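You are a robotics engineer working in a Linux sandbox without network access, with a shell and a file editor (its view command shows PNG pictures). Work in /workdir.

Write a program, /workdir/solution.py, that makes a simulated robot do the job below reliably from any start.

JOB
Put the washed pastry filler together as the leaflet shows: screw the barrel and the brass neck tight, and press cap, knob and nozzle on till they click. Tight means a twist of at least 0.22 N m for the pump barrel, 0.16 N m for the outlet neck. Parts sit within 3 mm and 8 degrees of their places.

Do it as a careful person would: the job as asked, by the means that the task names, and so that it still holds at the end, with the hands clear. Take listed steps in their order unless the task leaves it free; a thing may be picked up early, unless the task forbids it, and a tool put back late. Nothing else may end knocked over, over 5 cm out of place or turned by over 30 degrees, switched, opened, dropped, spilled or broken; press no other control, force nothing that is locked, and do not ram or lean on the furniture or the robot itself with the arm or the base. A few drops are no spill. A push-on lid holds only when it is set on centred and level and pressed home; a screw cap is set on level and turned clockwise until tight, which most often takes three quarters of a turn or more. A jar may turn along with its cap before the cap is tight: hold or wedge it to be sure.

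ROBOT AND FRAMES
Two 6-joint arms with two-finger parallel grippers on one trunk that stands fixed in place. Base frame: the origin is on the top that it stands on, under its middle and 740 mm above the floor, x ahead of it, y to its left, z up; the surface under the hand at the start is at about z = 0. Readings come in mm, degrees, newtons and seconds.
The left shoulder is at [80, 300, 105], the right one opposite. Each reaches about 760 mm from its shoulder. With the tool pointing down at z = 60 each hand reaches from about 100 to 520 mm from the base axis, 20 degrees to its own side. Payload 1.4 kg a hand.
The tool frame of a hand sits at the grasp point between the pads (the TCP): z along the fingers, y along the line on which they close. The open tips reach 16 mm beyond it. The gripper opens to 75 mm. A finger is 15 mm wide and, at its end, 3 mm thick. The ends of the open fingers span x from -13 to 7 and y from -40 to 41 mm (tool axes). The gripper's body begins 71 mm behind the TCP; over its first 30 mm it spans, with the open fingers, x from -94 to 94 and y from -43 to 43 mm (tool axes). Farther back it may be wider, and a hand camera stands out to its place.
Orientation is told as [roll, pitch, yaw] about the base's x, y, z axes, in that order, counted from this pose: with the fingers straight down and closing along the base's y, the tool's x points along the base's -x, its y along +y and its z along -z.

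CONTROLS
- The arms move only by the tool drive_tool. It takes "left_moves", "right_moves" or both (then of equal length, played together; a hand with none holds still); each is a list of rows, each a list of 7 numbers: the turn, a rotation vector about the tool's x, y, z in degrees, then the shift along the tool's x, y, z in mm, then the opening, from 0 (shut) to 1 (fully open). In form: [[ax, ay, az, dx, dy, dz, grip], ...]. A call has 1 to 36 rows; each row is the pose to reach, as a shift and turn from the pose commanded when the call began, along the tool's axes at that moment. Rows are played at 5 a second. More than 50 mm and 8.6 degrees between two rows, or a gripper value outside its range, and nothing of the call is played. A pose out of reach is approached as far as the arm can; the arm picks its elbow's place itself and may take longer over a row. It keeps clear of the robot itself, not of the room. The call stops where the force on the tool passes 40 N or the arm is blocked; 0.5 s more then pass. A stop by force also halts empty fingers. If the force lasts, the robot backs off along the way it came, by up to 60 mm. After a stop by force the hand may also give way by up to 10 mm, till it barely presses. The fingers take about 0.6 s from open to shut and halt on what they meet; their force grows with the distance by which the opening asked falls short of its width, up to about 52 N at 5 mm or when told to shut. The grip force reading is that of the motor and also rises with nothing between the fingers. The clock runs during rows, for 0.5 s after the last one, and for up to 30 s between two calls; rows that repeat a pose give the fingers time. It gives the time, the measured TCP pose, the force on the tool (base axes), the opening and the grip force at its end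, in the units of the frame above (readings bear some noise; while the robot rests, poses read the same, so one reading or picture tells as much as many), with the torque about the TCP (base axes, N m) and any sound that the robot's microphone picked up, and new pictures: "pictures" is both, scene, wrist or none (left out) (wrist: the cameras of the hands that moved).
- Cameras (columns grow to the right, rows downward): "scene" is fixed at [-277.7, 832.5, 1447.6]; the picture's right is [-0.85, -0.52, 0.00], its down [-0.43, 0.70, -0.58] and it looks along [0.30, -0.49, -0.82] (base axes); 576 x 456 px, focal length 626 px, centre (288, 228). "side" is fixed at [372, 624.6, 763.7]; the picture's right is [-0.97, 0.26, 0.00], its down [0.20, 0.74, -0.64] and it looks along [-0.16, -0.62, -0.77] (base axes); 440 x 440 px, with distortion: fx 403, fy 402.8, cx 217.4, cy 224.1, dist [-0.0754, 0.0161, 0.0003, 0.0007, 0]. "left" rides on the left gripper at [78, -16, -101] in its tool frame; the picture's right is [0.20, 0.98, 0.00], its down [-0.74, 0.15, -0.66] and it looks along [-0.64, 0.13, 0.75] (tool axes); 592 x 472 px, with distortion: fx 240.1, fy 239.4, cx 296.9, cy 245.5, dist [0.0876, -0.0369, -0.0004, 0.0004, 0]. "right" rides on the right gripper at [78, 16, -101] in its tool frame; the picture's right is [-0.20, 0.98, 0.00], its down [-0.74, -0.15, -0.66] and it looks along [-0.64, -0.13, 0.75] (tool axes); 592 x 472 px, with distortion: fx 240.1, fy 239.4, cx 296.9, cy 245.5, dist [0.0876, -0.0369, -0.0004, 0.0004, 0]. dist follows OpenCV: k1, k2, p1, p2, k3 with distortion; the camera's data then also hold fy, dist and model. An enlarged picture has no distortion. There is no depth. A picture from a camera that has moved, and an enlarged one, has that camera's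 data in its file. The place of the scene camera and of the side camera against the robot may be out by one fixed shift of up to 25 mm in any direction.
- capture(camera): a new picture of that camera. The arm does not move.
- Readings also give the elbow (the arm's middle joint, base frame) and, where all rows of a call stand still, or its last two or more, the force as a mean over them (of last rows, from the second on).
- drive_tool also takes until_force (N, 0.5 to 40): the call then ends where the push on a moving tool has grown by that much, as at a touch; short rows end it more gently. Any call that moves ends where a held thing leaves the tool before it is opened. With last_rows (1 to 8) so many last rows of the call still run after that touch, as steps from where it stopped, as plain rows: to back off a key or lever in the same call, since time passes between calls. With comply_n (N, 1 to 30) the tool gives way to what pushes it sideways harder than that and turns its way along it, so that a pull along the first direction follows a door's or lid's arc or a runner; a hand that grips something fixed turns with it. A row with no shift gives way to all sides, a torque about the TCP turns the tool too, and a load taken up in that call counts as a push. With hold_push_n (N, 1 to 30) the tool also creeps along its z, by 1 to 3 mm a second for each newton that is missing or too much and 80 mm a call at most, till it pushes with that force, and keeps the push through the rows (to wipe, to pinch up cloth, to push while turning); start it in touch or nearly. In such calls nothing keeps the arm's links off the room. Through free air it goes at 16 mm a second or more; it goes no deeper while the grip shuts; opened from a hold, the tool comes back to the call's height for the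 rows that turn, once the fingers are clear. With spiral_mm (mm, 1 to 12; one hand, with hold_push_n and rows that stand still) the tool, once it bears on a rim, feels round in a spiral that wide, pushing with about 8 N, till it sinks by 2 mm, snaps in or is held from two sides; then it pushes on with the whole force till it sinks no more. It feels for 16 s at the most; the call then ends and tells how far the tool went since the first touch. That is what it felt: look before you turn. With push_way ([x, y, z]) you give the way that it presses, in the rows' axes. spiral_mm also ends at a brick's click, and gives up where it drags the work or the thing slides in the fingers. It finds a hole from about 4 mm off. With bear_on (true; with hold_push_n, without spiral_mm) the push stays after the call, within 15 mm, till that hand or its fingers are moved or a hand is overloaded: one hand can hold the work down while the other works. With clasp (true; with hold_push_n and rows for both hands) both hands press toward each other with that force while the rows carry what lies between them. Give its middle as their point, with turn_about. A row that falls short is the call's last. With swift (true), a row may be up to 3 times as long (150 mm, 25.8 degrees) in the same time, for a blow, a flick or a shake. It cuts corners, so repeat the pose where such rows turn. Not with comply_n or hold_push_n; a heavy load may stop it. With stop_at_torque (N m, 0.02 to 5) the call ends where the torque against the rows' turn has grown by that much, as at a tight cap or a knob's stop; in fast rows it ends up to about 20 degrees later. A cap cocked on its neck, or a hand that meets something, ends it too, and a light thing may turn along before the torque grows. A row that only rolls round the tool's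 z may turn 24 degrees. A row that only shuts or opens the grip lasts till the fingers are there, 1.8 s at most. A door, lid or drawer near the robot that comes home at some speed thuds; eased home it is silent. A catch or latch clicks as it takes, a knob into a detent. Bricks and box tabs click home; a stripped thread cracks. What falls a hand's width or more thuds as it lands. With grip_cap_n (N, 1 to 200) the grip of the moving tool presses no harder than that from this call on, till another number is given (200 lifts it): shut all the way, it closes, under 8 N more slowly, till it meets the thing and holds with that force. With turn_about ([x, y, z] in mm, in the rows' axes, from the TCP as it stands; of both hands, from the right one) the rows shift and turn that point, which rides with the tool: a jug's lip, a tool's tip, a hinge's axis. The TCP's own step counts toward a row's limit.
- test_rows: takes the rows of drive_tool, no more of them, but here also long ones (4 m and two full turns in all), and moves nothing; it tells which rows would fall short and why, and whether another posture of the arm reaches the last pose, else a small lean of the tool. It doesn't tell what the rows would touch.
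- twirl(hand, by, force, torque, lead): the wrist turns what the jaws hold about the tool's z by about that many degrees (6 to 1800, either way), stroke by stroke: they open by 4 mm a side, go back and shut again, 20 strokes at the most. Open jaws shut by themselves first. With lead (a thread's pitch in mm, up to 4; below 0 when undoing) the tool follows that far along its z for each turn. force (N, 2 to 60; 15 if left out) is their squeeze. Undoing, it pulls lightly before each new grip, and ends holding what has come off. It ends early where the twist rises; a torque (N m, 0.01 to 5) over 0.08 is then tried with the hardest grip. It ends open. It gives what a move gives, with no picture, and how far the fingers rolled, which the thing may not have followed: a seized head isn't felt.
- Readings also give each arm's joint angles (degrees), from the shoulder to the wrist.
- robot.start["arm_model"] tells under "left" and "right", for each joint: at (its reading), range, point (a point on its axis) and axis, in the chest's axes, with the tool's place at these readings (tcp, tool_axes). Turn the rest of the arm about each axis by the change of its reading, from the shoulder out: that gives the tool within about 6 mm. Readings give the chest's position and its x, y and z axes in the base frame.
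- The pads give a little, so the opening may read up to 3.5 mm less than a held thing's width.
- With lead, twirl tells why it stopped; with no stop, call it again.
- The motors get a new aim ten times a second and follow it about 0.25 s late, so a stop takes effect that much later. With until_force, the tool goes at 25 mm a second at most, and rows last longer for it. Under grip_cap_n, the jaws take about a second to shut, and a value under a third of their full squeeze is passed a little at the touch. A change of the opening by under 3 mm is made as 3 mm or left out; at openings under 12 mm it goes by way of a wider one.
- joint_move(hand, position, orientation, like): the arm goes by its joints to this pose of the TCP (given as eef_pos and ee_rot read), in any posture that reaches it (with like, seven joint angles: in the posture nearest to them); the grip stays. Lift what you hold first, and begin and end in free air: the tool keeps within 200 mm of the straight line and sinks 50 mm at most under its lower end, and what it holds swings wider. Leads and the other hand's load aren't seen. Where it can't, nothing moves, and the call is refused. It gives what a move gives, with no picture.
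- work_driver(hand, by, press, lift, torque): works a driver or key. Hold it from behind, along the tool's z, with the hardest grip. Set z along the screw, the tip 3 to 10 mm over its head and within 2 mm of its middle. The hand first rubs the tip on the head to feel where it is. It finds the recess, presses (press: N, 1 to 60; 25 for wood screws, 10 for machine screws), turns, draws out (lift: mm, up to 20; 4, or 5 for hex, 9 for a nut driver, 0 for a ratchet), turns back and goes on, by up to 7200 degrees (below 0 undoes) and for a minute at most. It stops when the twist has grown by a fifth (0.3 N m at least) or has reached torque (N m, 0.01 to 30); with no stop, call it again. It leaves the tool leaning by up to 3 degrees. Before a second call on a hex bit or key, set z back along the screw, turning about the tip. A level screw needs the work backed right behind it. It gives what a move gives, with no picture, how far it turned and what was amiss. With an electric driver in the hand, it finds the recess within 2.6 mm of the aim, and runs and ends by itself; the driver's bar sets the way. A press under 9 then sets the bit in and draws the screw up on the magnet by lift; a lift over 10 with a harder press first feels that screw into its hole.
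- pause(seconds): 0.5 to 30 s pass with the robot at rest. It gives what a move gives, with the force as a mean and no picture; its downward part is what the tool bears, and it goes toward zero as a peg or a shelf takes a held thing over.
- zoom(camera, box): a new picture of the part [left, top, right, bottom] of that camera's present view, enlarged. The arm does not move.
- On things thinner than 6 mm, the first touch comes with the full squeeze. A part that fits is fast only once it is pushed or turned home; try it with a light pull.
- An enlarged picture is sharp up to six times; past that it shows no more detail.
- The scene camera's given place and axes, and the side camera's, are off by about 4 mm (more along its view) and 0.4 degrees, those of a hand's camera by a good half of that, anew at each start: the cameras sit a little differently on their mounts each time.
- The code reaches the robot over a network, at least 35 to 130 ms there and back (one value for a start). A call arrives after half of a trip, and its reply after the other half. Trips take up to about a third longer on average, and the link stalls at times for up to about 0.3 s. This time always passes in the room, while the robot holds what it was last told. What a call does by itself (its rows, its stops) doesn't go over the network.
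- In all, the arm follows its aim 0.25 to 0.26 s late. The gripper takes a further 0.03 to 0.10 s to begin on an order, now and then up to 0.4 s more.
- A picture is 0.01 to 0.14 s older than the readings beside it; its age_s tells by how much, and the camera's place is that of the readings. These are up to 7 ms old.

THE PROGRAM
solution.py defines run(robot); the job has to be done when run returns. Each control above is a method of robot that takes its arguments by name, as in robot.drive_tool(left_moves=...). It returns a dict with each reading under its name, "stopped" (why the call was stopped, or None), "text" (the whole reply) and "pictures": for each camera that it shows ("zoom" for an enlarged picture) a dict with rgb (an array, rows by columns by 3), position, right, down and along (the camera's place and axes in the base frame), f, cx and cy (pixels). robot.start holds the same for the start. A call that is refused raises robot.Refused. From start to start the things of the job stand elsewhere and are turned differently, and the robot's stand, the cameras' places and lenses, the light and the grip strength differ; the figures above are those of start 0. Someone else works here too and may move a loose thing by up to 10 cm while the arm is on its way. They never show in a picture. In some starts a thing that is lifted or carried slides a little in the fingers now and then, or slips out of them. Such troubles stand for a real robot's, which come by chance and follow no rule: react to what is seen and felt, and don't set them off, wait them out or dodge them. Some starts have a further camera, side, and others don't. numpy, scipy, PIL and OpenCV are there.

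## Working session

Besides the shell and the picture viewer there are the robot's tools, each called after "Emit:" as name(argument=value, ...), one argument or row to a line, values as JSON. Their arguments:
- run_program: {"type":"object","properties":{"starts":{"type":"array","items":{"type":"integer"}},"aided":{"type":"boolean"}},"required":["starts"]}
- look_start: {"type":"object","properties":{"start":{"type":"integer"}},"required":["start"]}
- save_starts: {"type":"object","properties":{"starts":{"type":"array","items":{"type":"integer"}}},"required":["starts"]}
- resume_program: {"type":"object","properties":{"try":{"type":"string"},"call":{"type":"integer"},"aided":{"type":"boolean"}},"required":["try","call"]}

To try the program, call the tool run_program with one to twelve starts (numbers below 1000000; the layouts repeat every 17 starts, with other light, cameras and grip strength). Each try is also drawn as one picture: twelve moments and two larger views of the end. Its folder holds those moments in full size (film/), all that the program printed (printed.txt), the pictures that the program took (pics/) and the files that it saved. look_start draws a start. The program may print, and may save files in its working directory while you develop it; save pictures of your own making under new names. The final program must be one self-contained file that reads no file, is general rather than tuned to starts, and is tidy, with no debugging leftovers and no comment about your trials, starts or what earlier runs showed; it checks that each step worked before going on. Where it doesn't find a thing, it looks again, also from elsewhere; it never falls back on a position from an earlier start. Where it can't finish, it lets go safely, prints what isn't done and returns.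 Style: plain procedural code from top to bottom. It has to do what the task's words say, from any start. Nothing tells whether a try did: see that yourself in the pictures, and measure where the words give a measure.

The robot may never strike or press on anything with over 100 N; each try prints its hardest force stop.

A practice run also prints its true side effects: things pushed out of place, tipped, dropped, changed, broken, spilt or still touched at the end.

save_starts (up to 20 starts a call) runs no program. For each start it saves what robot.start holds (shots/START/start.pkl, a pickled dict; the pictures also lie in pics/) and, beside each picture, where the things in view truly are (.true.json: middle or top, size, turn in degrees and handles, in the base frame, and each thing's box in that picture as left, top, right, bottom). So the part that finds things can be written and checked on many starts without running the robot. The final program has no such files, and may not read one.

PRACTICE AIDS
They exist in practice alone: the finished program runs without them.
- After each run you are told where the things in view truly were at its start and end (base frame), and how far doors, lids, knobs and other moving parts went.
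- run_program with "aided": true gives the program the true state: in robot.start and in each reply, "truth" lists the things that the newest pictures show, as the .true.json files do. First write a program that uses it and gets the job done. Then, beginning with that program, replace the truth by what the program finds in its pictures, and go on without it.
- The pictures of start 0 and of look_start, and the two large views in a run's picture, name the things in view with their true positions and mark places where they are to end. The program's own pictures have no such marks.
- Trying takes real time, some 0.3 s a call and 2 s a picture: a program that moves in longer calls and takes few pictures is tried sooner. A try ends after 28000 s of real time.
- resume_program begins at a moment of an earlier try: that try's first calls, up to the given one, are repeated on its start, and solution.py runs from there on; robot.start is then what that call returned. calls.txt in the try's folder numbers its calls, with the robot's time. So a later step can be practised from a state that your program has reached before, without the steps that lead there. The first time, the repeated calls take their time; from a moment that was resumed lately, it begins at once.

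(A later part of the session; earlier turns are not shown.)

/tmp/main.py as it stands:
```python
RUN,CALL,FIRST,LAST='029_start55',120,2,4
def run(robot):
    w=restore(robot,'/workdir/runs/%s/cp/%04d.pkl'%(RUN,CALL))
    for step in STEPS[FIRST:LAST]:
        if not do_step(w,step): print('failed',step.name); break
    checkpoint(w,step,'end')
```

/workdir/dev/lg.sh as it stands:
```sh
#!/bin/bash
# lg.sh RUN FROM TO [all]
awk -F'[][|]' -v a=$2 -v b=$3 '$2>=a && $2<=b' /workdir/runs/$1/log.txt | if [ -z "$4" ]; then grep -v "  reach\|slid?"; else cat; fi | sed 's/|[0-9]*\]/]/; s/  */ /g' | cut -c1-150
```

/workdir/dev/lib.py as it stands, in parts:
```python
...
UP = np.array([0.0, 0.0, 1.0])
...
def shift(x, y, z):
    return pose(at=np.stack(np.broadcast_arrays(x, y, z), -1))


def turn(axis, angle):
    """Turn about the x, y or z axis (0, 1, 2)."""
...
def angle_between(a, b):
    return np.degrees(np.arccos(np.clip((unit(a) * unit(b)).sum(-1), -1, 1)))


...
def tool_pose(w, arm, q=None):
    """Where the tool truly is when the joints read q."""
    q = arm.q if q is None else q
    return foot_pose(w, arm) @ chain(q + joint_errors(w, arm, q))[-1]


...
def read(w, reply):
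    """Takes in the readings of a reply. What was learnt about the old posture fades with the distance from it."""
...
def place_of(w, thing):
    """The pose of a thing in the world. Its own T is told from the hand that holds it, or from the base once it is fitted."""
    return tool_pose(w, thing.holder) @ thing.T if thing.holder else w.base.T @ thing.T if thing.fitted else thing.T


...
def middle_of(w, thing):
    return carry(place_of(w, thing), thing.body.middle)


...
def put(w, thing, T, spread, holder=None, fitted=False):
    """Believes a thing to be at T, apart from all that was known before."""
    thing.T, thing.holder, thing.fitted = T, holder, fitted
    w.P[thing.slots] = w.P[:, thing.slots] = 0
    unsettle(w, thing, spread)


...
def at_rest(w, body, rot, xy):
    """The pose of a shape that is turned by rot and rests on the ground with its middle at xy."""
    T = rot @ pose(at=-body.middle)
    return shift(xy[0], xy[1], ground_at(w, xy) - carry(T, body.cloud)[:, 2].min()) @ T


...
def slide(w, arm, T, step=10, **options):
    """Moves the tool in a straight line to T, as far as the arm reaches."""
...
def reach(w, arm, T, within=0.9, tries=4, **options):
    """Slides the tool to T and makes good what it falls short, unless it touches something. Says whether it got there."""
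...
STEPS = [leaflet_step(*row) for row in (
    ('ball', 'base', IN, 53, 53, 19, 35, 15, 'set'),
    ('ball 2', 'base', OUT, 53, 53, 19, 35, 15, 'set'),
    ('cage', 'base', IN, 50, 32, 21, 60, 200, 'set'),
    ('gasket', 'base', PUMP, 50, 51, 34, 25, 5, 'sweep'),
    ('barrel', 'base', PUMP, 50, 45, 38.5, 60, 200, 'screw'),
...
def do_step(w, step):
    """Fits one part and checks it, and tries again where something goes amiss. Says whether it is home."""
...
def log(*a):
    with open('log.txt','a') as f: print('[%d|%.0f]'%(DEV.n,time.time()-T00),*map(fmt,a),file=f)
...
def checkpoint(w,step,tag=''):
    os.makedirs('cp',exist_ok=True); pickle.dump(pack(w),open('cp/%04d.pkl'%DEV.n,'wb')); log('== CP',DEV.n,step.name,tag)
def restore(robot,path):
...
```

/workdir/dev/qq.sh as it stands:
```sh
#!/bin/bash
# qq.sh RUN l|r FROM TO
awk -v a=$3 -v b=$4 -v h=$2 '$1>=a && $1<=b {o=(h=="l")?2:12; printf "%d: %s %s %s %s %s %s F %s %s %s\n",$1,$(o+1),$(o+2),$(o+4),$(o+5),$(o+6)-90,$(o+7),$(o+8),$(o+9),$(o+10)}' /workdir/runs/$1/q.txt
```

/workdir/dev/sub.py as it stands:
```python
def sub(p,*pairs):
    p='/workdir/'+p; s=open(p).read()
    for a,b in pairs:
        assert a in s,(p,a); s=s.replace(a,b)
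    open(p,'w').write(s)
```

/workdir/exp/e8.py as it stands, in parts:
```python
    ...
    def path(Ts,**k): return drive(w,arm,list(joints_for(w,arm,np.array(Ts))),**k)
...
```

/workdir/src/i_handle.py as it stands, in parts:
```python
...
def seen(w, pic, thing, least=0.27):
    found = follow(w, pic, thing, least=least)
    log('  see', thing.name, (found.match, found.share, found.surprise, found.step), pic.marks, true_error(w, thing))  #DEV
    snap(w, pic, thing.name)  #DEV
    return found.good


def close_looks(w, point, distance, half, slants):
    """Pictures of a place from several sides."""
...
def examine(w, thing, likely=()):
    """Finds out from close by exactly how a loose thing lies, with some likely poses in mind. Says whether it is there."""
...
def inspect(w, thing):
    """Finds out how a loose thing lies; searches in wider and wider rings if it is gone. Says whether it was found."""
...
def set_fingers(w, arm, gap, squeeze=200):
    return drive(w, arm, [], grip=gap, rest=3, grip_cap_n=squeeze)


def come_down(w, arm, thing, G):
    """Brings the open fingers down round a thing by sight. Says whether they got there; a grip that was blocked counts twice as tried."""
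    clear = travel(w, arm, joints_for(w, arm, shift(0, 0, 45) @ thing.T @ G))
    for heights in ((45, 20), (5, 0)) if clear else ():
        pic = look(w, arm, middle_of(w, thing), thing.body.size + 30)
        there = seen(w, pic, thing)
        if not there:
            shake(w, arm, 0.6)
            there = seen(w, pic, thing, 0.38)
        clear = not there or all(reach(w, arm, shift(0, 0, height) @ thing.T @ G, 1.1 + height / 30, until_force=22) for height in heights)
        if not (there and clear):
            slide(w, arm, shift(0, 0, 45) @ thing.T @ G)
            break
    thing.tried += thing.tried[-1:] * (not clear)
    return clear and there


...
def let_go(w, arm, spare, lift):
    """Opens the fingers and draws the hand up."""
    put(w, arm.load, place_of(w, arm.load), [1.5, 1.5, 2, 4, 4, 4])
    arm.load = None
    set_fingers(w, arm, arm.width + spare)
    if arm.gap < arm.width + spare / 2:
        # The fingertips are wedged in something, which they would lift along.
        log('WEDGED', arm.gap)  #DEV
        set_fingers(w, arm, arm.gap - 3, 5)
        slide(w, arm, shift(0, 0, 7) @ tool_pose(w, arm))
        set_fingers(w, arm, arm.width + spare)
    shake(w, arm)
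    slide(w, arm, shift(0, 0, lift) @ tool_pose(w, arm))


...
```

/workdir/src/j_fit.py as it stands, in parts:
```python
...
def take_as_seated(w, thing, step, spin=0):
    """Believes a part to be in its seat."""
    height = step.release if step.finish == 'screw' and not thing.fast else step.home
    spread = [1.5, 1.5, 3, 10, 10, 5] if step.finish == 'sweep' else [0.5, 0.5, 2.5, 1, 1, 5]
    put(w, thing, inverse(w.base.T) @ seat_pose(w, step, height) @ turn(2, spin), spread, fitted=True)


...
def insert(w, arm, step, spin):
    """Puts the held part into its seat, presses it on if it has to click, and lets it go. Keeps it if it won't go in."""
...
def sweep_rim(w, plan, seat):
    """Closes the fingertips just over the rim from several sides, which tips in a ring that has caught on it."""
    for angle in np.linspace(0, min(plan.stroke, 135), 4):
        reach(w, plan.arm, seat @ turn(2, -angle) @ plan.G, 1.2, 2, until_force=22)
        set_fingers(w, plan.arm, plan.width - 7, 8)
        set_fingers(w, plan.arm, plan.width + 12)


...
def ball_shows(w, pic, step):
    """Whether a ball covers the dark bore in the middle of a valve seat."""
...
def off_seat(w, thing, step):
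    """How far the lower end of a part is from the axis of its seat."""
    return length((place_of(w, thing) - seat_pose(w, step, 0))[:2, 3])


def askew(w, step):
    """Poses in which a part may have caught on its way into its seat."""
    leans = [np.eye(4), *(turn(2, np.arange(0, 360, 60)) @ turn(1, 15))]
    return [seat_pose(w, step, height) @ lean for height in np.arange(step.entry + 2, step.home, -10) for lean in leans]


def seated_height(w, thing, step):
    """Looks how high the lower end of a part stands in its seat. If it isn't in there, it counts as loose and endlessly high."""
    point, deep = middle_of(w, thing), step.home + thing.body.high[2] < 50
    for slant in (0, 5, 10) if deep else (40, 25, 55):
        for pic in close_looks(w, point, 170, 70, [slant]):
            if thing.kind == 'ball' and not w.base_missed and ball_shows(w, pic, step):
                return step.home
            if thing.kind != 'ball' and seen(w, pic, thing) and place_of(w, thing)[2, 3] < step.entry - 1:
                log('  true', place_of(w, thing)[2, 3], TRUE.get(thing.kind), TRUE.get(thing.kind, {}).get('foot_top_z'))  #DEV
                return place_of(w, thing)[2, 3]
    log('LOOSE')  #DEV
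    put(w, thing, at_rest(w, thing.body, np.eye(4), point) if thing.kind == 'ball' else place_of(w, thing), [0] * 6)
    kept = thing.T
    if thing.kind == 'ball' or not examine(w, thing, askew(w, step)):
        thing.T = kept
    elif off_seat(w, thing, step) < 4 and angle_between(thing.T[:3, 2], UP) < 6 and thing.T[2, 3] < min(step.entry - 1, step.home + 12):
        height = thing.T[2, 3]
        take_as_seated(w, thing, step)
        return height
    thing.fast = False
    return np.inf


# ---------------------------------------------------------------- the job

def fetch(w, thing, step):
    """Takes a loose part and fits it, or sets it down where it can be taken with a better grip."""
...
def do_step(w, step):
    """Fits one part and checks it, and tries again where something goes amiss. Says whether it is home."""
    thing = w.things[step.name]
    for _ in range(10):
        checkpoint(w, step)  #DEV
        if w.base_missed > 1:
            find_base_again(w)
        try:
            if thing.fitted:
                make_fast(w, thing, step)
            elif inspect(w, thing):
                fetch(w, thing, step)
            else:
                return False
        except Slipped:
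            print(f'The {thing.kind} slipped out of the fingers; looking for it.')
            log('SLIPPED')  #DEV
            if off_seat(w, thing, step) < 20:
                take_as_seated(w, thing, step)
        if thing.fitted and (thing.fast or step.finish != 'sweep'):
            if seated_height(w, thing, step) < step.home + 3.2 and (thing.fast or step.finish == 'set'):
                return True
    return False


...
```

```bash
cd /workdir; cat /tmp/t6.py; python3 /tmp/t6.py 031_start68 base 2>&1 | tail -12; grep -c "" runs/031*/log.txt; grep "WEDGED\|LOOSE\|STOP\|SLIPPED\|base again\|search" runs/031*/log.txt | grep -v "start67\|start69\|torque\|twist" | cut -c1-170 | head -50; grep -h boards runs/031*/log.txt
```

```text
import pickle,glob,sys
sys.path.insert(0,'/workdir/dev'); from surv import *
last=None
for f in sorted(glob.glob('/workdir/runs/%s/st/*.pkl'%sys.argv[1])):
    TR=pickle.load(open(f,'rb'))[-1]; s=' | '.join(fmt(TR[k]) for k in sys.argv[2:])
    if s!=last: print(f[-7:-4],s)
    last=s
003 [345  15  25] yaw -90 tilt 0
218 [346  15  25] yaw -91 tilt 0
runs/031_start66/log.txt:608
runs/031_start67/log.txt:190
runs/031_start68/log.txt:635
runs/031_start69/log.txt:308
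runs/031_start70/log.txt:728
runs/031_start72/log.txt:607
runs/031_start74/log.txt:569
runs/031_start78/log.txt:628
runs/031_start79/log.txt:642
runs/031_start80/log.txt:587
runs/031_start81/log.txt:585
runs/031_start82/log.txt:619
runs/031_start68/log.txt:[567|1242] STOP drive_tool stopped in row 5 (right hand): the force on the tool changed by as much as was asked; the commanded pose now l
runs/031_start70/log.txt:[682|1551] STOP drive_tool stopped in row 4 (right hand): the force on the tool changed by as much as was asked; the commanded pose now l
runs/031_start72/log.txt:[653|1444] search collar 0 170 4 [ 256 -466    7] yaw 103 tilt 0
runs/031_start74/log.txt:[510|1034] STOP drive_tool stopped in row 5 (right hand): the force on the tool changed by as much as was asked; the commanded pose now l
runs/031_start78/log.txt:[180|455] search cage 0 170 5 [ 182 -109   23] yaw -85 tilt 0
runs/031_start81/log.txt:[353|745] STOP drive_tool stopped in row 4 (right hand): the force on the tool changed by as much as was asked; the commanded pose now l
runs/031_start82/log.txt:[271|589] STOP drive_tool stopped in row 4 (right hand): the force on the tool changed by as much as was asked; the commanded pose now l
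[32|55] boards [0.46 0.67 0.51 0.46]
[33|57] boards [0.46 0.62 0.57 0.50]
[32|53] boards [0.48 0.65 0.54 0.49]
[32|54] boards [0.46 0.63 0.49 0.50]
[32|48] boards [0.51 0.44 0.48 0.63]
[32|52] boards [0.45 0.60 0.47 0.44]
[32|49] boards [0.56 0.48 0.45 0.61]
[33|54] boards [0.53 0.49 0.45 0.59]
[33|52] boards [0.53 0.45 0.46 0.57]
[33|57] boards [0.50 0.51 0.35 0.67]
[33|55] boards [0.46 0.66 0.51 0.48]
[33|55] boards [0.44 0.62 0.53 0.47]
```

```bash
cd /workdir; cp -r src src_bak6; cat > /tmp/e1.py <<'E'
import sys; sys.path.insert(0,'/workdir/dev')
from sub import sub
sub('/workdir/src/i_handle.py',
('''def come_down(''','''def open_fingers(w, arm, gap):
    """Opens the fingers. Tips that are wedged in a hole are drawn out first, so that they lift nothing along."""
    set_fingers(w, arm, gap)
    if arm.gap < gap - 5:
        log('WEDGED', arm.gap)  #DEV
        set_fingers(w, arm, arm.gap - 3, 5)
        slide(w, arm, shift(0, 0, 7) @ tool_pose(w, arm))
        set_fingers(w, arm, gap)


def come_down('''),
('''    set_fingers(w, arm, arm.width + spare)
    if arm.gap < arm.width + spare / 2:
        # The fingertips are wedged in something, which they would lift along.
        log('WEDGED', arm.gap)  #DEV
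        set_fingers(w, arm, arm.gap - 3, 5)
        slide(w, arm, shift(0, 0, 7) @ tool_pose(w, arm))
        set_fingers(w, arm, arm.width + spare)
''','''    open_fingers(w, arm, arm.width + spare)
'''))
sub('/workdir/src/j_fit.py',
('''        reach(w, plan.arm, seat @ turn(2, -angle) @ plan.G, 1.2, 2, until_force=22)
        set_fingers(w, plan.arm, plan.width - 7, 8)
        set_fingers(w, plan.arm, plan.width + 12)
''','''        for height in (6, 0):
            reach(w, plan.arm, shift(0, 0, height) @ seat @ turn(2, -angle) @ plan.G, 1.2, 2, until_force=22)
        set_fingers(w, plan.arm, plan.width - 5, 8)
        open_fingers(w, plan.arm, plan.width + 12)
        slide(w, plan.arm, shift(0, 0, 6) @ tool_pose(w, plan.arm))
'''))
s=open('/workdir/src/j_fit.py').read()
a=s.index('def seated_height'); b=s.index('# ---------------------------------------------------------------- the job')
s=s[:a]+'''def stands_in_seat(w, thing, step):
    """Whether a part is upright in its seat, though perhaps not yet home."""
    T = place_of(w, thing)
    return off_seat(w, thing, step) < 4 and angle_between(T[:3, 2], UP) < 7 and T[2, 3] < min(step.entry - 1, step.home + 12)


def shows_in_seat(w, thing, step):
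    """Looks from up to three sides whether a part is in its seat."""
    point = middle_of(w, thing)
    for slant in {'ball': (0, 5, 10), 'gasket': (28, 20, 35)}.get(thing.kind, (40, 25, 55)):
        for pic in close_looks(w, point, 170, 70, [slant]):
            if thing.kind == 'ball':
                if not w.base_missed and ball_shows(w, pic, step):
                    return True
            elif seen(w, pic, thing, 0.45 if thing.kind == 'gasket' else 0.27) and stands_in_seat(w, thing, step):
                log('  true', place_of(w, thing)[2, 3], TRUE.get(thing.kind), TRUE.get(thing.kind, {}).get('foot_top_z'))  #DEV
                return True
    return False


def is_home(w, thing, step):
    """Checks a part that was put into its seat. If it isn't in there, it counts as loose again."""
    if shows_in_seat(w, thing, step):
        height = place_of(w, thing)[2, 3]
    elif step.finish == 'sweep' and not thing.fast:
        take_as_seated(w, thing, step)
        return False
    else:
        log('LOOSE')  #DEV
        kept = at_rest(w, thing.body, np.eye(4), middle_of(w, thing)) if thing.kind == 'ball' else place_of(w, thing)
        put(w, thing, kept, [0] * 6)
        if thing.kind == 'ball' or not examine(w, thing, askew(w, step)):
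            thing.T, thing.fast = kept, False
            return False
        if not stands_in_seat(w, thing, step):
            thing.fast = False
            return False
        height = thing.T[2, 3]
        take_as_seated(w, thing, step)
    # A gasket that lies flat in its hole can only be on the floor of it.
    return step.finish == 'sweep' or height < step.home + 3.2 and (thing.fast or step.finish == 'set')


'''+s[b:]
open('/workdir/src/j_fit.py','w').write(s)
sub('/workdir/src/j_fit.py',
('''            elif inspect(w, thing):
                fetch(w, thing, step)
            else:
                return False
''','''            elif not inspect(w, thing):
                return False
            elif stands_in_seat(w, thing, step) or step.finish == 'sweep' and off_seat(w, thing, step) < 6:
                take_as_seated(w, thing, step)
            else:
                fetch(w, thing, step)
'''),
('''        if thing.fitted and (thing.fast or step.finish != 'sweep'):
            if seated_height(w, thing, step) < step.home + 3.2 and (thing.fast or step.finish == 'set'):
                return True
''','''        if thing.fitted and is_home(w, thing, step):
            return True
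'''))
E
python3 /tmp/e1.py; cat dev/res.sh exp/r.py exp/r2.py exp/none.py build.py; ls runs/031_start70/cp | head -30; grep -n "gasket" runs/031_start70/log.txt | grep CP; grep "gasket" runs/031_start69/log.txt runs/031_start67/log.txt | grep CP | head -3
```

```text
#!/bin/bash
# res.sh RUN CALL FIRST LAST [main]
cd /workdir; (echo "RUN,CALL,FIRST,LAST='$1',$2,$3,$4"; cat ${5:-exp/r.py}) > /tmp/main.py; python3 build.py /tmp/main.py
def run(robot):
    w=restore(robot,'/workdir/runs/%s/cp/%04d.pkl'%(RUN,CALL))
    for step in STEPS[FIRST:LAST]:
        if not do_step(w,step): print('failed',step.name); break
    checkpoint(w,step,'end')
def run(robot):
    w=restore(robot,'/workdir/runs/%s/cp/%04d.pkl'%(RUN,CALL))
    step=STEPS[FIRST]; thing=w.things[step.name]
    take_as_seated(w,thing,step); log('H',seated_height(w,thing,step))
    for step in STEPS[FIRST:LAST]:
        if not do_step(w,step): print('failed',step.name); break
    checkpoint(w,step,'end')

#!/usr/bin/env python3
"""build.py [final] [main file]: joins src/*.py into solution.py (lines marked #DEV are dropped in the final one)"""
import sys,glob,re
final='final' in sys.argv
mains=[a for a in sys.argv[1:] if a.endswith('.py')]
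txt=''.join(open(f).read() for f in sorted(glob.glob('/workdir/src/[a-z]_*.py')))
if final:
    txt=''.join(l for l in txt.splitlines(True) if '#DEV' not in l).rstrip()+'\n'
else:
    txt+='\n'+open('/workdir/dev/hooks.py').read()
    open('/workdir/dev/lib.py','w').write(txt)
    for m in mains: txt+='\n'+open(m).read()
if final or mains: open('/workdir/solution.py','w').write(txt)
compile(txt,'s','exec'); print(len(txt.splitlines()),'lines')
0072.pkl
0098.pkl
0104.pkl
0135.pkl
0140.pkl
0166.pkl
0196.pkl
0204.pkl
0236.pkl
0239.pkl
0250.pkl
0268.pkl
0292.pkl
0318.pkl
0325.pkl
0334.pkl
0376.pkl
0403.pkl
0430.pkl
0437.pkl
0447.pkl
0489.pkl
0511.pkl
0522.pkl
0533.pkl
0567.pkl
0575.pkl
0604.pkl
0612.pkl
0621.pkl
146:[204|477] == CP 204 gasket 
176:[236|519] == CP 236 gasket held 270
178:[239|523] == CP 239 gasket 
188:[250|538] == CP 250 gasket fast
runs/031_start69/log.txt:[157|373] == CP 157 gasket 
runs/031_start69/log.txt:[189|417] == CP 189 gasket held 129
runs/031_start69/log.txt:[192|421] == CP 192 gasket Traceback (most recent call last):
  File "/tmp/e1.py", line 3, in <module>
    sub('/workdir/src/i_handle.py',
    ~~~^^^^^^^^^^^^^^^^^^^^^^^^^^^^
    ('''def come_down(''','''def open_fingers(w, arm, gap):
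    ^^^^^^^^^^^^^^^^^^^^^^^^^^^^^^^^^^^^^^^^^^^^^^^^^^^^^^^
    ...<17 lines>...
    ''','''    open_fingers(w, arm, arm.width + spare)
    ^^^^^^^^^^^^^^^^^^^^^^^^^^^^^^^^^^^^^^^^^^^^^^^^^^
    '''))
    ^^^^^
  File "/workdir/dev/sub.py", line 2, in sub
    p='/workdir/'+p; s=open(p).read()
                       ~~~~^^^
FileNotFoundError: [Errno 2] No such file or directory: '/workdir//workdir/src/i_handle.py'
```

```bash
cd /workdir; sed -i "s#sub('/workdir/src#sub('src#" /tmp/e1.py; python3 /tmp/e1.py; sed -i "s/log('H',seated_height(w,thing,step))/log('H',is_home(w,thing,step))/" exp/r2.py; cat > exp/r3.py <<'E'
def run(robot):
    w=restore(robot,'/workdir/runs/%s/cp/%04d.pkl'%(RUN,CALL))
    step=STEPS[FIRST]; thing=w.things[step.name]
    home=is_home(w,thing,step); log('H',home)
    if not home: log('R',do_step(w,step))
    seen(w,close_looks(w,middle_of(w,thing),170,70,[10])[0],thing); log(TRUE['base'],TRUE['gasket'])
E
dev/res.sh 031_start69 192 3 4 exp/r3.py
```

```text
2040 lines
```

Emit:
resume_program(
  try="031_start69",
  call=192,
  aided=true,
)

```text
start 69: the program ran to its end; ended at 360 s after 46 calls; force stops 0; side effects: none; picture: runs/032_start69/film.png
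truly, at the start (base frame, mm): valve ball middle [268.0, 396.0, 27.0], turned -83.0 degrees; valve ball middle [262.0, 446.0, 27.0], turned -83.0 degrees; valve cage middle [314.0, 524.0, 35.0], turned -98.0 degrees; hopper middle [417.0, 450.0, 56.0], turned -83.0 degrees; hopper cover middle [419.0, 563.0, 27.0], turned 132.0 degrees; gasket middle [326.0, 413.0, 23.0], turned -83.0 degrees; piston middle [387.0, -120.0, 70.0], turned -32.0 degrees; drip collar middle [224.0, -101.0, 19.0], turned -13.0 degrees; pump barrel middle [379.0, 74.0, 20.0], turned 90.0 degrees; barrel cap middle [187.0, -180.0, 8.0], turned 83.0 degrees; plunger knob middle [224.0, -25.0, 25.0], turned -18.0 degrees; outlet neck middle [326.0, 47.0, 27.0], turned -4.0 degrees; nozzle middle [375.0, -67.0, 21.0], turned -21.0 degrees; hopper board middle [344.0, 476.0, 12.0], turned -83.0 degrees; pump board middle [340.0, -55.0, 11.0], turned -90.0 degrees; pastry filler base middle [345.0, 215.0, 25.0], turned -90.0 degrees
truly, at the end (base frame, mm): valve ball middle [345.0, 293.0, 27.0], turned -49.0 degrees; valve ball middle [345.0, 131.0, 27.0], turned -143.0 degrees; valve cage middle [345.0, 293.0, 44.0], turned 179.0 degrees; hopper middle [417.0, 450.0, 56.0], turned -83.0 degrees; hopper cover middle [419.0, 563.0, 27.0], turned 132.0 degrees; gasket middle [344.0, 203.0, 37.0], turned -43.0 degrees; piston middle [387.0, -120.0, 70.0], turned -32.0 degrees; drip collar middle [224.0, -101.0, 19.0], turned -13.0 degrees; pump barrel middle [379.0, 74.0, 20.0], turned 90.0 degrees; barrel cap middle [187.0, -180.0, 8.0], turned 83.0 degrees; plunger knob middle [224.0, -25.0, 25.0], turned -18.0 degrees; outlet neck middle [326.0, 47.0, 27.0], turned -4.0 degrees; nozzle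 middle [375.0, -67.0, 21.0], turned -21.0 degrees; pastry filler base middle [345.0, 215.0, 25.0], turned -90.0 degrees; pump board middle [340.0, -55.0, 11.0], turned -90.0 degrees; filler leaflet middle [602.0, 230.0, 133.0], turned -89.0 degrees
```

```bash
cd /workdir; dev/lg.sh 032_start69 190 260 all; dev/res.sh 031_start70 239 3 4 exp/r3.py
```

```text
[194] see gasket (0.09 0.67 9.60 [2.7 2.1 2.3 23.2 0.7 0.0]) 1 [ 1. 1. -7.4] tilt 0/24
[196] see gasket (0.61 0.78 12.34 [-1.1 0.1 2.3 1.4 0.4 0.0]) 3 [-1.1 0.4 -1.5] tilt 22/24
[198] see gasket (0.73 0.72 0.79 [-0.21 0.06 0.29 0.45 0.23 -0.00]) 2 [-0.5 0.1 0. ] tilt 24/24
[198] H False
[198] == CP 198 gasket 
[198] stroke left 0.00 150 [0.9 -0.5 18.0]
[201] see gasket (0.67 0.71 5.46 [0.6 -0.2 1.1 -1.1 1.1 0.0]) 2 [-1.1 -0.3 -0.6] tilt 22/24
[202] reach [-0.44 -0.15 0.22]
[203] reach [1.1 -0.5 0.4]
[204] see gasket (0.73 0.72 0.42 [0.11 -0.11 0.31 -0.31 0.18 -0.00]) 2 [-0.6 -0.3 0.2] tilt 23/24
[205] reach [-1.7 -0.0 0.7]
[206] reach [-1.6 -0.2 0.7]
[207] reach [-2.4 0.1 0.8]
[208] reach [-2.5 0.3 0.4]
[208] == CP 208 gasket fast
[209] reach [6.3 -1.9 -2.2]
[210] reach [5.2 -1.3 -2.0]
[211] reach [0.35 -0.25 0.67]
[215] reach [-0.52 0.45 -0.06]
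[216] reach [-3.0 1.5 0.7]
[217] reach [-2.5 1.1 0.6]
[221] reach [2.9 -1.2 -2.2]
[222] reach [2.6 -1.3 -1.9]
[223] reach [-1.4 -0.0 0.5]
[224] reach [-1.3 0.1 0.3]
[228] reach [1.1 1.5 -2.3]
[229] reach [1.0 -0.1 -0.3]
[230] reach [0.73 -0.17 0.37]
[236] see gasket (0.77 0.61 0.02 [-0.04 -0.04 0.08 -0.05 0.04 0.00]) 2 [-0.5 0.2 -0. ] tilt 1/0
[236] true 34.35 [344 203 37] yaw -43 tilt 0 (34.00 39.00)
[236] R True
[238] see gasket (0.69 1 0.34 [0.04 -0.05 0.11 -0.07 -0.37 0.00]) 3 [-0.7 0. 0.6] tilt 1/0
[238] [345 215 25] yaw -90 tilt 0 [344 203 37] yaw -43 tilt 0
2040 lines
```

Emit:
resume_program(
  try="031_start70",
  call=239,
  aided=true,
)

```text
start 70: the program ran to its end; ended at 489 s after 47 calls; force stops 0; side effects: none; picture: runs/033_start70/film.png
truly, at the start (base frame, mm): valve ball middle [263.0, 108.0, 27.0], turned -91.0 degrees; valve ball middle [264.0, 158.0, 27.0], turned -91.0 degrees; valve cage middle [151.0, 272.0, 10.0], turned 98.0 degrees; hopper middle [444.0, 200.0, 56.0], turned 71.0 degrees; hopper cover middle [338.0, 222.0, 27.0], turned -91.0 degrees; gasket middle [323.0, 117.0, 23.0], turned -91.0 degrees; piston middle [401.0, -179.0, 19.0], turned 179.0 degrees; drip collar middle [132.0, -458.0, 7.0], turned 159.0 degrees; pump barrel middle [456.0, -307.0, 32.0], turned 148.0 degrees; barrel cap middle [187.0, -353.0, 8.0], turned -173.0 degrees; plunger knob middle [370.0, -315.0, 25.0], turned -156.0 degrees; outlet neck middle [236.0, -214.0, 15.0], turned 94.0 degrees; nozzle middle [446.0, -407.0, 21.0], turned -48.0 degrees; pump board middle [340.0, -355.0, 11.0], turned -90.0 degrees; hopper board middle [349.0, 177.0, 12.0], turned -91.0 degrees; pastry filler base middle [345.0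, -85.0, 25.0], turned -90.0 degrees
truly, at the end (base frame, mm): valve ball middle [345.0, -7.0, 27.0], turned -97.0 degrees; valve ball middle [345.0, -169.0, 27.0], turned -132.0 degrees; valve cage middle [345.0, -8.0, 44.0], turned 26.0 degrees; hopper middle [444.0, 200.0, 56.0], turned 71.0 degrees; hopper cover middle [338.0, 222.0, 27.0], turned -91.0 degrees; gasket middle [346.0, -97.0, 37.0], turned 113.0 degrees; piston middle [401.0, -179.0, 19.0], turned 179.0 degrees; drip collar middle [132.0, -458.0, 7.0], turned 159.0 degrees; pump barrel middle [456.0, -307.0, 32.0], turned 148.0 degrees; barrel cap middle [187.0, -353.0, 8.0], turned -173.0 degrees; plunger knob middle [370.0, -315.0, 25.0], turned -156.0 degrees; outlet neck middle [236.0, -214.0, 15.0], turned 94.0 degrees; nozzle middle [446.0, -407.0, 21.0], turned -48.0 degrees; pastry filler base middle [345.0, -85.0, 25.0], turned -90.0 degrees; pump board middle [340.0, -355.0, 11.0], turned -90.0 degrees; filler leaflet middle [610.0, -74.0, 133.0], turned -90.0 degrees
```

```bash
cd /workdir; dev/lg.sh 033_start70 190 300 all;  dev/qq.sh 032_start69 l 200 232
```

```text
[242] see gasket (0.07 0.59 0.46 [0.8 -0.3 -1.0 -3.0 -1.7 0.0]) 1 [ -2. -4. -12.4] tilt 0/46
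[244] see gasket (0.07 0.63 0.74 [1.0 -1.0 0.0 -1.9 -1.6 0.0]) 1 [ -2. -4. -12.4] tilt 0/46
[246] see gasket (0.07 0.57 0.73 [0.7 -0.0 -2.2 -0.4 -1.5 0.0]) 1 [ -2. -4. -12.4] tilt 0/46
[246] H False
[246] == CP 246 gasket 
[246] stroke right 0.00 150 [0.9 0.5 18.0]
[249] see gasket (0.15 0.60 3.92 [-1.1 2.7 -0.9 -1.3 -0.9 0.0]) 1 [ -2. -4. -12.4] tilt 0/46
[250] reach [-0.7 3.0 -1.1]
[251] reach [-0.9 0.6 -1.9]
[252] reach [-0.8 -1.4 -0.7]
[253] see gasket (0.08 0.61 0.83 [1.2 0.2 0.4 3.7 0.2 0.0]) 1 [ -2. -4. -12.4] tilt 0/46
[254] reach [0.1 -1.1 1.1]
[255] reach [0.21 -0.81 0.28]
[255] == CP 255 gasket fast
[256] reach [2.0 0.8 -1.3]
[257] reach [1.4 0.4 -1.2]
[258] reach [-1.8 -2.2 0.2]
[259] reach [-1.7 -2.1 0.1]
[263] reach [1.1 0.5 -0.2]
[264] reach [0.62 -0.69 -0.52]
[265] reach [-1.8 -1.5 0.2]
[266] reach [-1.8 -1.4 0.1]
[270] reach [2.6 1.0 -1.5]
[271] reach [1.0 0.2 -2.5]
[272] reach [-0.0 -0.4 2.2]
[273] reach [-1.4 -1.0 0.4]
[277] reach [0.2 -0.9 -1.1]
[278] reach [-0.52 -0.79 0.29]
[284] see gasket (0.81 0.64 0.01 [-0.01 0.03 -0.02 0.03 -0.01 -0.00]) 2 [-0.4 0.1 -0.2] tilt 1/0
[284] true 34.15 [346 -97 37] yaw 113 tilt 0 (34.00 39.00)
[284] R True
[286] see gasket (0.73 1 0.34 [-0.08 0.01 0.03 0.38 0.21 0.00]) 3 [-0.5 0.1 -0.1] tilt 1/0
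[286] [345 -85 25] yaw -90 tilt 0 [346 -97 37] yaw 113 tilt 0
200: 10.3 9.8 98.3 72.5 -1.7 69.8 F -1.1 0.4 0.0
202: 10.3 9.8 98.8 72.5 -1.7 70.0 F 0.9 -0.5 1.7
203: 10.3 10.4 102.5 67.9 -1.7 70.1 F -1.2 0.3 1.9
205: 10.1 10.8 106.7 63.6 -2 70.1 F 2.5 0.7 8.5
206: 10.3 10.9 106.7 63.6 -2 70.1 F -3.8 1.0 6.6
207: 10.4 11.1 106.4 64.1 -1.8 70.0 F 1.3 1.4 10.1
208: 10.5 10.7 106.7 63.7 -1.6 69.9 F 1.0 3.1 10.3
209: 10.6 11.2 105.4 63.0 -1.5 69.7 F -0.3 0.3 0.2
210: 10.7 11.0 105.4 63.3 -1.3 69.7 F 3.9 -0.2 -0.2
211: 10.5 11.0 106.2 63.6 -1.3 69.7 F 3.2 0.2 4.4
212: 10.6 10.8 106.6 63.5 -1.4 69.8 F 3.2 1.3 6.0
213: 10.6 10.8 106.5 63.5 -1.6 69.8 F 0.5 0.3 0.4
214: 10.4 10.7 105.6 65.0 -1.6 69.7 F -0.2 0.5 -1.9
215: 14.1 16.2 98.6 66.3 -1.6 28.7 F -4.7 1.2 -1.2
216: 14.1 16.4 99.7 65.6 -1.6 27.9 F 2.3 -0.1 7.5
217: 14.1 16.7 99.3 65.9 -1.7 27.9 F -4.2 1.6 4.5
218: 14.3 16.5 99.6 65.4 -1.9 28.0 F 0.3 0.6 5.9
219: 14.2 16.4 99.5 65.8 -1.7 27.9 F 0.7 0.9 1.1
220: 14.4 16.4 99.0 65.8 -1.6 27.9 F 0.3 1.3 -3.1
221: 19.6 17.6 97.2 65.6 -1.6 -11.0 F 3.3 -1.7 1.3
222: 19.6 17.5 97.1 65.7 -1.6 -11.1 F 1.3 -0.4 -1.1
223: 19.6 17.4 98.2 65.4 -1.7 -11.1 F 4.2 -0.2 3.5
224: 19.5 17.5 98.2 65.4 -1.6 -11.2 F 2.7 -0.8 5.0
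225: 19.7 17.4 98.3 65.3 -1.7 -11.3 F -4.0 2.1 3.4
226: 19.6 17.3 98.2 65.4 -1.4 -11.3 F 1.1 0.3 0.9
227: 19.5 17.4 96.9 66.3 -1.3 -11.5 F -4.5 1.6 -1.3
228: 24.2 14.2 101.6 65.3 -1.4 -51.7 F 4.6 -1.1 0.2
229: 24.4 13.8 101.6 65.3 -1.4 -51.9 F 3.7 -0.7 0.7
230: 24.5 13.8 102.7 64.0 -1.5 -51.8 F 1.9 -0.2 1.8
231: 24.4 13.8 102.8 64.1 -1.9 -51.6 F -2.1 1.5 0.2
232: 24.3 13.7 102.8 63.3 -1.3 -51.9 F 3.1 -1.4 4.7
```

```bash
cd /workdir; cat > exp/r4.py <<'E'
bring0=bring; DROP=[1]
def bring(w,arm,step):
    if DROP:
        DROP.pop()
        slide(w,arm,shift(-20,-50,0)@tool_pose(w,arm))
        set_fingers(w,arm,30); set_fingers(w,arm,0)
    return bring0(w,arm,step)
def run(robot):
    w=restore(robot,'/workdir/runs/%s/cp/%04d.pkl'%(RUN,CALL))
    arm=None
    global drive
    for step in STEPS[FIRST:LAST]:
        if not do_step(w,step): print('failed',step.name); break
    checkpoint(w,step,'end')
E
grep "CP.*ball" runs/031_start70/log.txt; dev/res.sh 031_start70 72 0 2 exp/r4.py
```

```text
[72|242] == CP 72 ball 
[98|290] == CP 98 ball held 87
[104|300] == CP 104 ball 2 
[135|350] == CP 135 ball 2 held 48
2048 lines
```

Emit:
resume_program(
  try="031_start70",
  call=72,
  aided=true,
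)

```text
start 70: the program ran to its end; ended at 265 s after 106 calls; force stops 0; side effects: none; picture: runs/034_start70/film.png
truly, at the start (base frame, mm): valve ball middle [263.0, 108.0, 27.0], turned -91.0 degrees; valve ball middle [264.0, 158.0, 27.0], turned -91.0 degrees; valve cage middle [151.0, 272.0, 10.0], turned 98.0 degrees; hopper middle [444.0, 200.0, 56.0], turned 71.0 degrees; hopper cover middle [338.0, 222.0, 27.0], turned -91.0 degrees; gasket middle [323.0, 117.0, 23.0], turned -91.0 degrees; piston middle [401.0, -179.0, 19.0], turned 179.0 degrees; drip collar middle [132.0, -458.0, 7.0], turned 159.0 degrees; pump barrel middle [456.0, -307.0, 32.0], turned 148.0 degrees; barrel cap middle [187.0, -353.0, 8.0], turned -173.0 degrees; plunger knob middle [370.0, -315.0, 25.0], turned -156.0 degrees; outlet neck middle [236.0, -214.0, 15.0], turned 94.0 degrees; nozzle middle [446.0, -407.0, 21.0], turned -48.0 degrees; pump board middle [340.0, -355.0, 11.0], turned -90.0 degrees; hopper board middle [349.0, 177.0, 12.0], turned -91.0 degrees; pastry filler base middle [345.0, -85.0, 25.0], turned -90.0 degrees
truly, at the end (base frame, mm): valve ball middle [345.0, -7.0, 27.0], turned -32.0 degrees; valve ball middle [345.0, -169.0, 27.0], turned -131.0 degrees; valve cage middle [151.0, 272.0, 10.0], turned 98.0 degrees; hopper middle [444.0, 200.0, 56.0], turned 71.0 degrees; hopper cover middle [338.0, 222.0, 27.0], turned -91.0 degrees; gasket middle [323.0, 117.0, 23.0], turned -91.0 degrees; piston middle [401.0, -179.0, 19.0], turned 179.0 degrees; drip collar middle [132.0, -458.0, 7.0], turned 159.0 degrees; pump barrel middle [456.0, -307.0, 32.0], turned 148.0 degrees; barrel cap middle [187.0, -353.0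, 8.0], turned -173.0 degrees; plunger knob middle [370.0, -315.0, 25.0], turned -156.0 degrees; outlet neck middle [236.0, -214.0, 15.0], turned 94.0 degrees; nozzle middle [446.0, -407.0, 21.0], turned -48.0 degrees; pastry filler base middle [345.0, -85.0, 25.0], turned -90.0 degrees; pump board middle [340.0, -355.0, 11.0], turned -90.0 degrees; filler leaflet middle [610.0, -74.0, 133.0], turned -90.0 degrees
The ball slipped out of the fingers; looking for it.
```

```bash
cd /workdir; dev/lg.sh 034_start70 72 300 | head -50
```

```text
[72] == CP 72 ball 
[77] inspect ball [267.0 105.7 28.6] 0.61 [-0.5 0.2 1.7] tilt 0/0
[77] plan ball left lean -10 G [-2.9 0.0 18.7] first 19.07 last 4.51 onward 4.51 0
[80] see ball (0.60 1 0.04 [0.83 -0.37 -0.12 0.06 0.01 -0.03]) 1 [-0.1 1. 1.6] tilt 0/0
[84] see ball (0.57 1 0.07 [0.17 -0.19 -0.16 -0.02 -0.07 -0.01]) 1 [0. 1.1 1.5] tilt 0/0
[88] close ball [-0.64 -0.60 0.45 0.24 0.02 -0.06]
[89] gap 14.60 16
[91] base? 0.32
[91] see ball (0.63 0.69 0.28 [-0.44 0.79 0.25 0.10 -0.03 0.03]) 1 [-0.8 -1.1 1.1] tilt 1/1
[94] SLIPPED
[94] == CP 94 ball 
[96] base? 0.38
[98] inspect ball [246.6 56.3 7.2] 0.41 [ 0.1 1. -0.6] tilt 0/1
[98] plan ball left lean 0 G [-1.0 0.0 19.0] first 22.40 last 4.93 onward 4.93 0
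[101] see ball (0.21 1 1.80 [2.2 1.8 -0.3 0.2 -0.1 0.1]) 0 [ 0.1 1. -0.6] tilt 0/1
[101] see ball (0.23 1 0.65 [3.4 1.4 -0.3 0.2 -0.3 0.3]) 0 [ 0.1 1. -0.6] tilt 0/1
[102] == CP 102 ball 
[104] base? 0.27
[106] inspect ball [247.6 55.5 7.2] 0.42 [ 0.3 0.4 -1. ] tilt 0/1
[106] plan ball right lean 0 G [-1.0 0.0 19.0] first 26.20 last 5.71 onward 5.71 0
[110] see ball (0.28 1 3.16 [3.7 3.6 2.6 0.6 -0.3 0.1]) 0 [-0.4 1.6 -0.6] tilt 0/1
[114] see ball (0.31 1 0.88 [0.0 0.3 1.2 0.1 0.0 0.0]) 0 [-0.2 1.6 -0.3] tilt 0/1
[122] close ball [0.6 1.1 -1.1 -0.2 -0.1 0.0]
[123] gap 14.80 16
[125] see ball (0.43 0.74 0.11 [0.07 -0.09 0.67 0.17 -0.01 -0.01]) 0 [0.3 0.6 1.4] tilt 1/7
[128] see ball (0.70 0.71 0.94 [0.2 -0.7 1.4 0.2 -0.0 -0.0]) 1 [0.9 1.1 0.8] tilt 0/6
[128] over seat [0.11 0.03 0.70 0.26 -0.07 0.17]
[130] see ball (0.70 0.73 0.26 [0.11 -0.39 0.63 0.19 0.05 -0.00]) 1 [1.1 0.6 1.9] tilt 0/6
[130] over seat [-1.2 -0.2 0.8 0.4 0.1 0.2]
[134] == CP 134 ball held 147
[135] down 52.75 [3.2 1.2 1.2]
[139] ball 1.37 2
[139] == CP 139 ball 2 
[144] inspect ball 2 [266.9 156.5 28.9] 0.68 [-1.6 -1. 1.3] tilt 2/0
[144] plan ball 2 right lean -20 G [-4.7 0.0 18.0] first 25.03 last 6.22 onward 6.22 0
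[148] see ball 2 (0.67 1 0.26 [0.71 -0.34 -0.36 0.10 -0.05 -0.08]) 1 [-1.2 -0.6 1. ] tilt 2/0
[153] see ball 2 (0.70 1 0.17 [0.08 0.26 0.02 -0.03 -0.02 -0.00]) 1 [-1.4 -0.5 1. ] tilt 2/0
[161] close ball 2 [-0.3 0.4 1.5 -0.1 -0.2 -0.1]
[162] gap 14.80 16
[164] see ball 2 (0.55 0.77 3.29 [-0.8 -2.8 -2.4 -0.6 0.2 -0.0]) 1 [-2.5 0.1 -0.4] tilt 3/5
[167] see ball 2 (0.56 0.76 1.47 [-0.5 -1.3 0.1 -0.1 0.0 0.0]) 1 [-0.2 1.8 -0. ] tilt 0/3
[167] over seat [-0.7 -2.2 -1.1 -0.2 0.3 -0.1]
[172] see ball 2 (0.68 0.79 0.57 [-0.29 -0.95 0.40 -0.13 0.02 0.01]) 1 [0.1 0. 0.4] tilt 0/3
[172] over seat [-0.55 -0.81 -0.69 -0.21 -0.07 -0.08]
[173] == CP 173 ball 2 held 39
[174] down 52.24 [2.3 1.9 1.5]
[178] ball 1.71 2
[178] == CP 178 ball 2 end
```

```bash
cd /workdir; for n in 100 110 120 130 140; do echo $n $(cat src/*.py | grep -v "#DEV" | awk -v n=$n 'length>n' | wc -l); done; python3 -m pyflakes --version; python3 -m black --version; python3 -m pycodestyle --version; which ruff flake8 pylint
```

```text
100 230
110 157
120 90
130 46
140 15
python3.13: No module named pyflakes
python3.13: No module named black
python3.13: No module named pycodestyle
which: no ruff in (/usr/local/sbin:/usr/local/bin:/usr/sbin:/usr/bin:/sbin:/bin)
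which: no flake8 in (/usr/local/sbin:/usr/local/bin:/usr/sbin:/usr/bin:/sbin:/bin)
which: no pylint in (/usr/local/sbin:/usr/local/bin:/usr/sbin:/usr/bin:/sbin:/bin)
```

```bash
cd /workdir; cp -r src src_bak7; for f in src/*.py; do awk -v f=$(basename $f .py) 'length>120 && !/#DEV/ {print f":"NR}' $f; done | tr '\n' ' '; sed -n 1,60p dev/fake.py
```

```text
a_head:48 b_shapes:16 b_shapes:23 b_shapes:58 b_shapes:59 b_shapes:60 b_shapes:61 b_shapes:63 b_shapes:75 b_shapes:79 b_shapes:80 b_shapes:81 b_shapes:82 b_shapes:107 b_shapes:118 b_shapes:122 b_shapes:141 b_shapes:159 c_arm:9 c_arm:42 c_arm:113 c_arm:116 c_arm:121 c_arm:125 d_see:4 d_see:27 d_see:37 d_see:78 d_see:98 d_see:112 d_see:122 d_see:138 d_see:139 d_see:153 d_see:157 d_see:214 d_see:230 d_see:273 d_see:278 d_see:305 d_see:317 d_see:319 d_see:328 d_see:333 d_see:351 d_see:366 d_see:371 e_room:14 e_room:15 e_room:47 e_room:90 e_room:94 e_room:124 e_room:125 e_room:128 f_move:31 f_move:35 f_move:40 f_move:86 g_survey:8 g_survey:40 g_survey:128 g_survey:149 h_plan:4 h_plan:53 h_plan:63 h_plan:68 h_plan:78 h_plan:82 h_plan:91 h_plan:99 h_plan:158 h_plan:163 h_plan:179 i_handle:28 i_handle:81 i_handle:89 i_handle:192 i_handle:214 j_fit:14 j_fit:35 j_fit:72 j_fit:80 j_fit:93 j_fit:110 j_fit:137 j_fit:143 j_fit:156 j_fit:193 j_fit:231 """Kinematic dry run of the whole job on the saved layouts: catches crashes and missing plans."""
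import sys; sys.path.insert(0,'/workdir/dev')
from lib import *
import lib
class Fake:
    Refused=type('R',(Exception,),{})
    def __init__(s,start):
        s.start=start; s.T={}; s.gap={h:75. for h in HANDS}; s.width=0; s.t=0; s.twist=0; s.n=0
        for h in HANDS: s.T[h]=pose(Rotation.from_euler('xyz',start[h+'_ee_rot'],degrees=True).as_matrix()@FLANGE[:3,:3],start[h+'_eef_pos'])
    def drive_tool(s,left_moves=None,right_moves=None,**k):
        h='left' if left_moves else 'right'; rows=np.array(left_moves or right_moves,float); assert np.isfinite(rows).all() and 0<len(rows)<=36
        P=[np.eye(4)]+[screw(np.roll(r[:6],3)) for r in rows]
        for a,b in zip(P,P[1:]):
            m=unscrew(inverse(a)@b); assert length(m[:3])<=50 and length(m[3:])<=8.6,m
        s.T[h]=s.T[h]@P[-1]; s.gap[h]=rows[-1,6]*75 or s.width; s.t+=len(rows)*.2+.5; s.n+=1
        r={'stopped':None,'text':''}
        if 'stop_at_torque' in k:
            s.twist+=len(rows)*7.5
            if s.twist>1080: r['stopped']='torque'; s.twist=0
        for g in HANDS:
            r.update({g+'_eef_pos':s.T[g][:3,3],g+'_ee_rot':Rotation.from_matrix(s.T[g][:3,:3]@FLANGE[:3,:3].T).as_euler('xyz',degrees=True),g+'_finger_gap':s.gap[g],g+'_force':[0,0,0],g+'_ft_torque':[0,0,1]})
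        DEV.last=r; return r
def scatter(seed):
    rng=np.random.default_rng(seed)
    def change(w,st):
        t=w.things[st.name]
        if t.T is None: return
        c=middle_of(w,t); kept=t.T; t.T=None
        for _ in range(300):
            tilt=rng.choice([x for x in LOOKS[t.kind][1] if x not in (25,155,148,52,18)]) if t.kind not in ('hopper',) else 0
            a=rng.uniform(0,6.3); xy=c[:2]+rng.uniform(30,100)*np.array([np.cos(a),np.sin(a)])
            T=at_rest(w,t.body,turn(2,rng.uniform(0,360))@turn(1,tilt)@turn(2,rng.uniform(0,360)),xy); pts=carry(T,t.body.cloud)
            if xy[0]>40 and len({ground_at(w,p) for p in pts[::5]})==1 and ground_at(w,xy)<13 and all(distance_to(o.body,carry(inverse(place_of(w,o)),pts[pts[:,2]>pts[:,2].min()+1.5])).min()>1 for o in w.things.values() if o.T is not None): kept=T; break
        t.T=kept
    return change
def dry(s,verbose=False,change=None):
    R=Fake(pickle.load(open(f'/workdir/shots/{s}/start.pkl','rb'))); w=new_world(R); notes=[]
    def lg(*a):
        if verbose or a[0] in ('no route',) : print(*map(fmt,a))
        if a[0]=='plan': notes.append('%s%d(%.0f)'%(a[2][0],a[4],a[8]+a[12]))
        if a[0]=='stroke': notes.append('S%s%d/%d'%(a[1][0],round(a[2]),a[3]))
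    lib.log=lg; lib.checkpoint=lib.snap=lambda *a:None; lib.true_error=lambda *a:None
    lib.look=lambda w,arm,t,h:Bag(pose=camera_pose(w,arm),marks=[]); lib.seen=lib.ball_shows=lambda *a,**k:True; lib.slid_pose=lambda *a:None
    def insp(w,t):
        lo=min(carry(t.T,t.body.skin),key=lambda p:p[2]); t.T=shift(0,0,np.clip(ground_at(w,lo)-lo[2],0,4))@t.T
        return len(close_looks(w,middle_of(w,t),170+t.body.size,70,(15,45)))>0
    lib.inspect=insp
    if not hasattr(lib,'pick0'): lib.pick0,lib.press0,lib.plan_stroke0=lib.pick,lib.press,lib.plan_stroke
    def pk(w,t,plan,sq): R.width=plan.width; return lib.pick0(w,t,plan,sq)
    def pr(w,arm,tool): lib.press0(w,arm,tool); w.clicks+=1
    def ps(*a):
        p=lib.plan_stroke0(*a); R.width=p and p.width; return p
    lib.pick,lib.press,lib.plan_stroke=pk,pr,ps
    if not os.path.exists(f'/workdir/dev/fits/fit{s}.pkl'): return
    P=pickle.load(open(f'/workdir/dev/fits/fit{s}.pkl','rb'))[0]; P['ball']=P.pop('ball for IN',None); P['ball 2']=P.pop('ball for OUT',None); P.setdefault('leaflet',P['base']@shift(0,256,0))
    for n,T in P.items(): put(w,w.things[n],T,[0]*6)
    for a in w.arms.values(): drive(w,a,[a.q-[0,15,0,0,0,0],PARK[a.name]])
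    t0=time.time()
    for st in STEPS:
        t=w.things[st.name]; notes.append('| '+st.name[:4])
```

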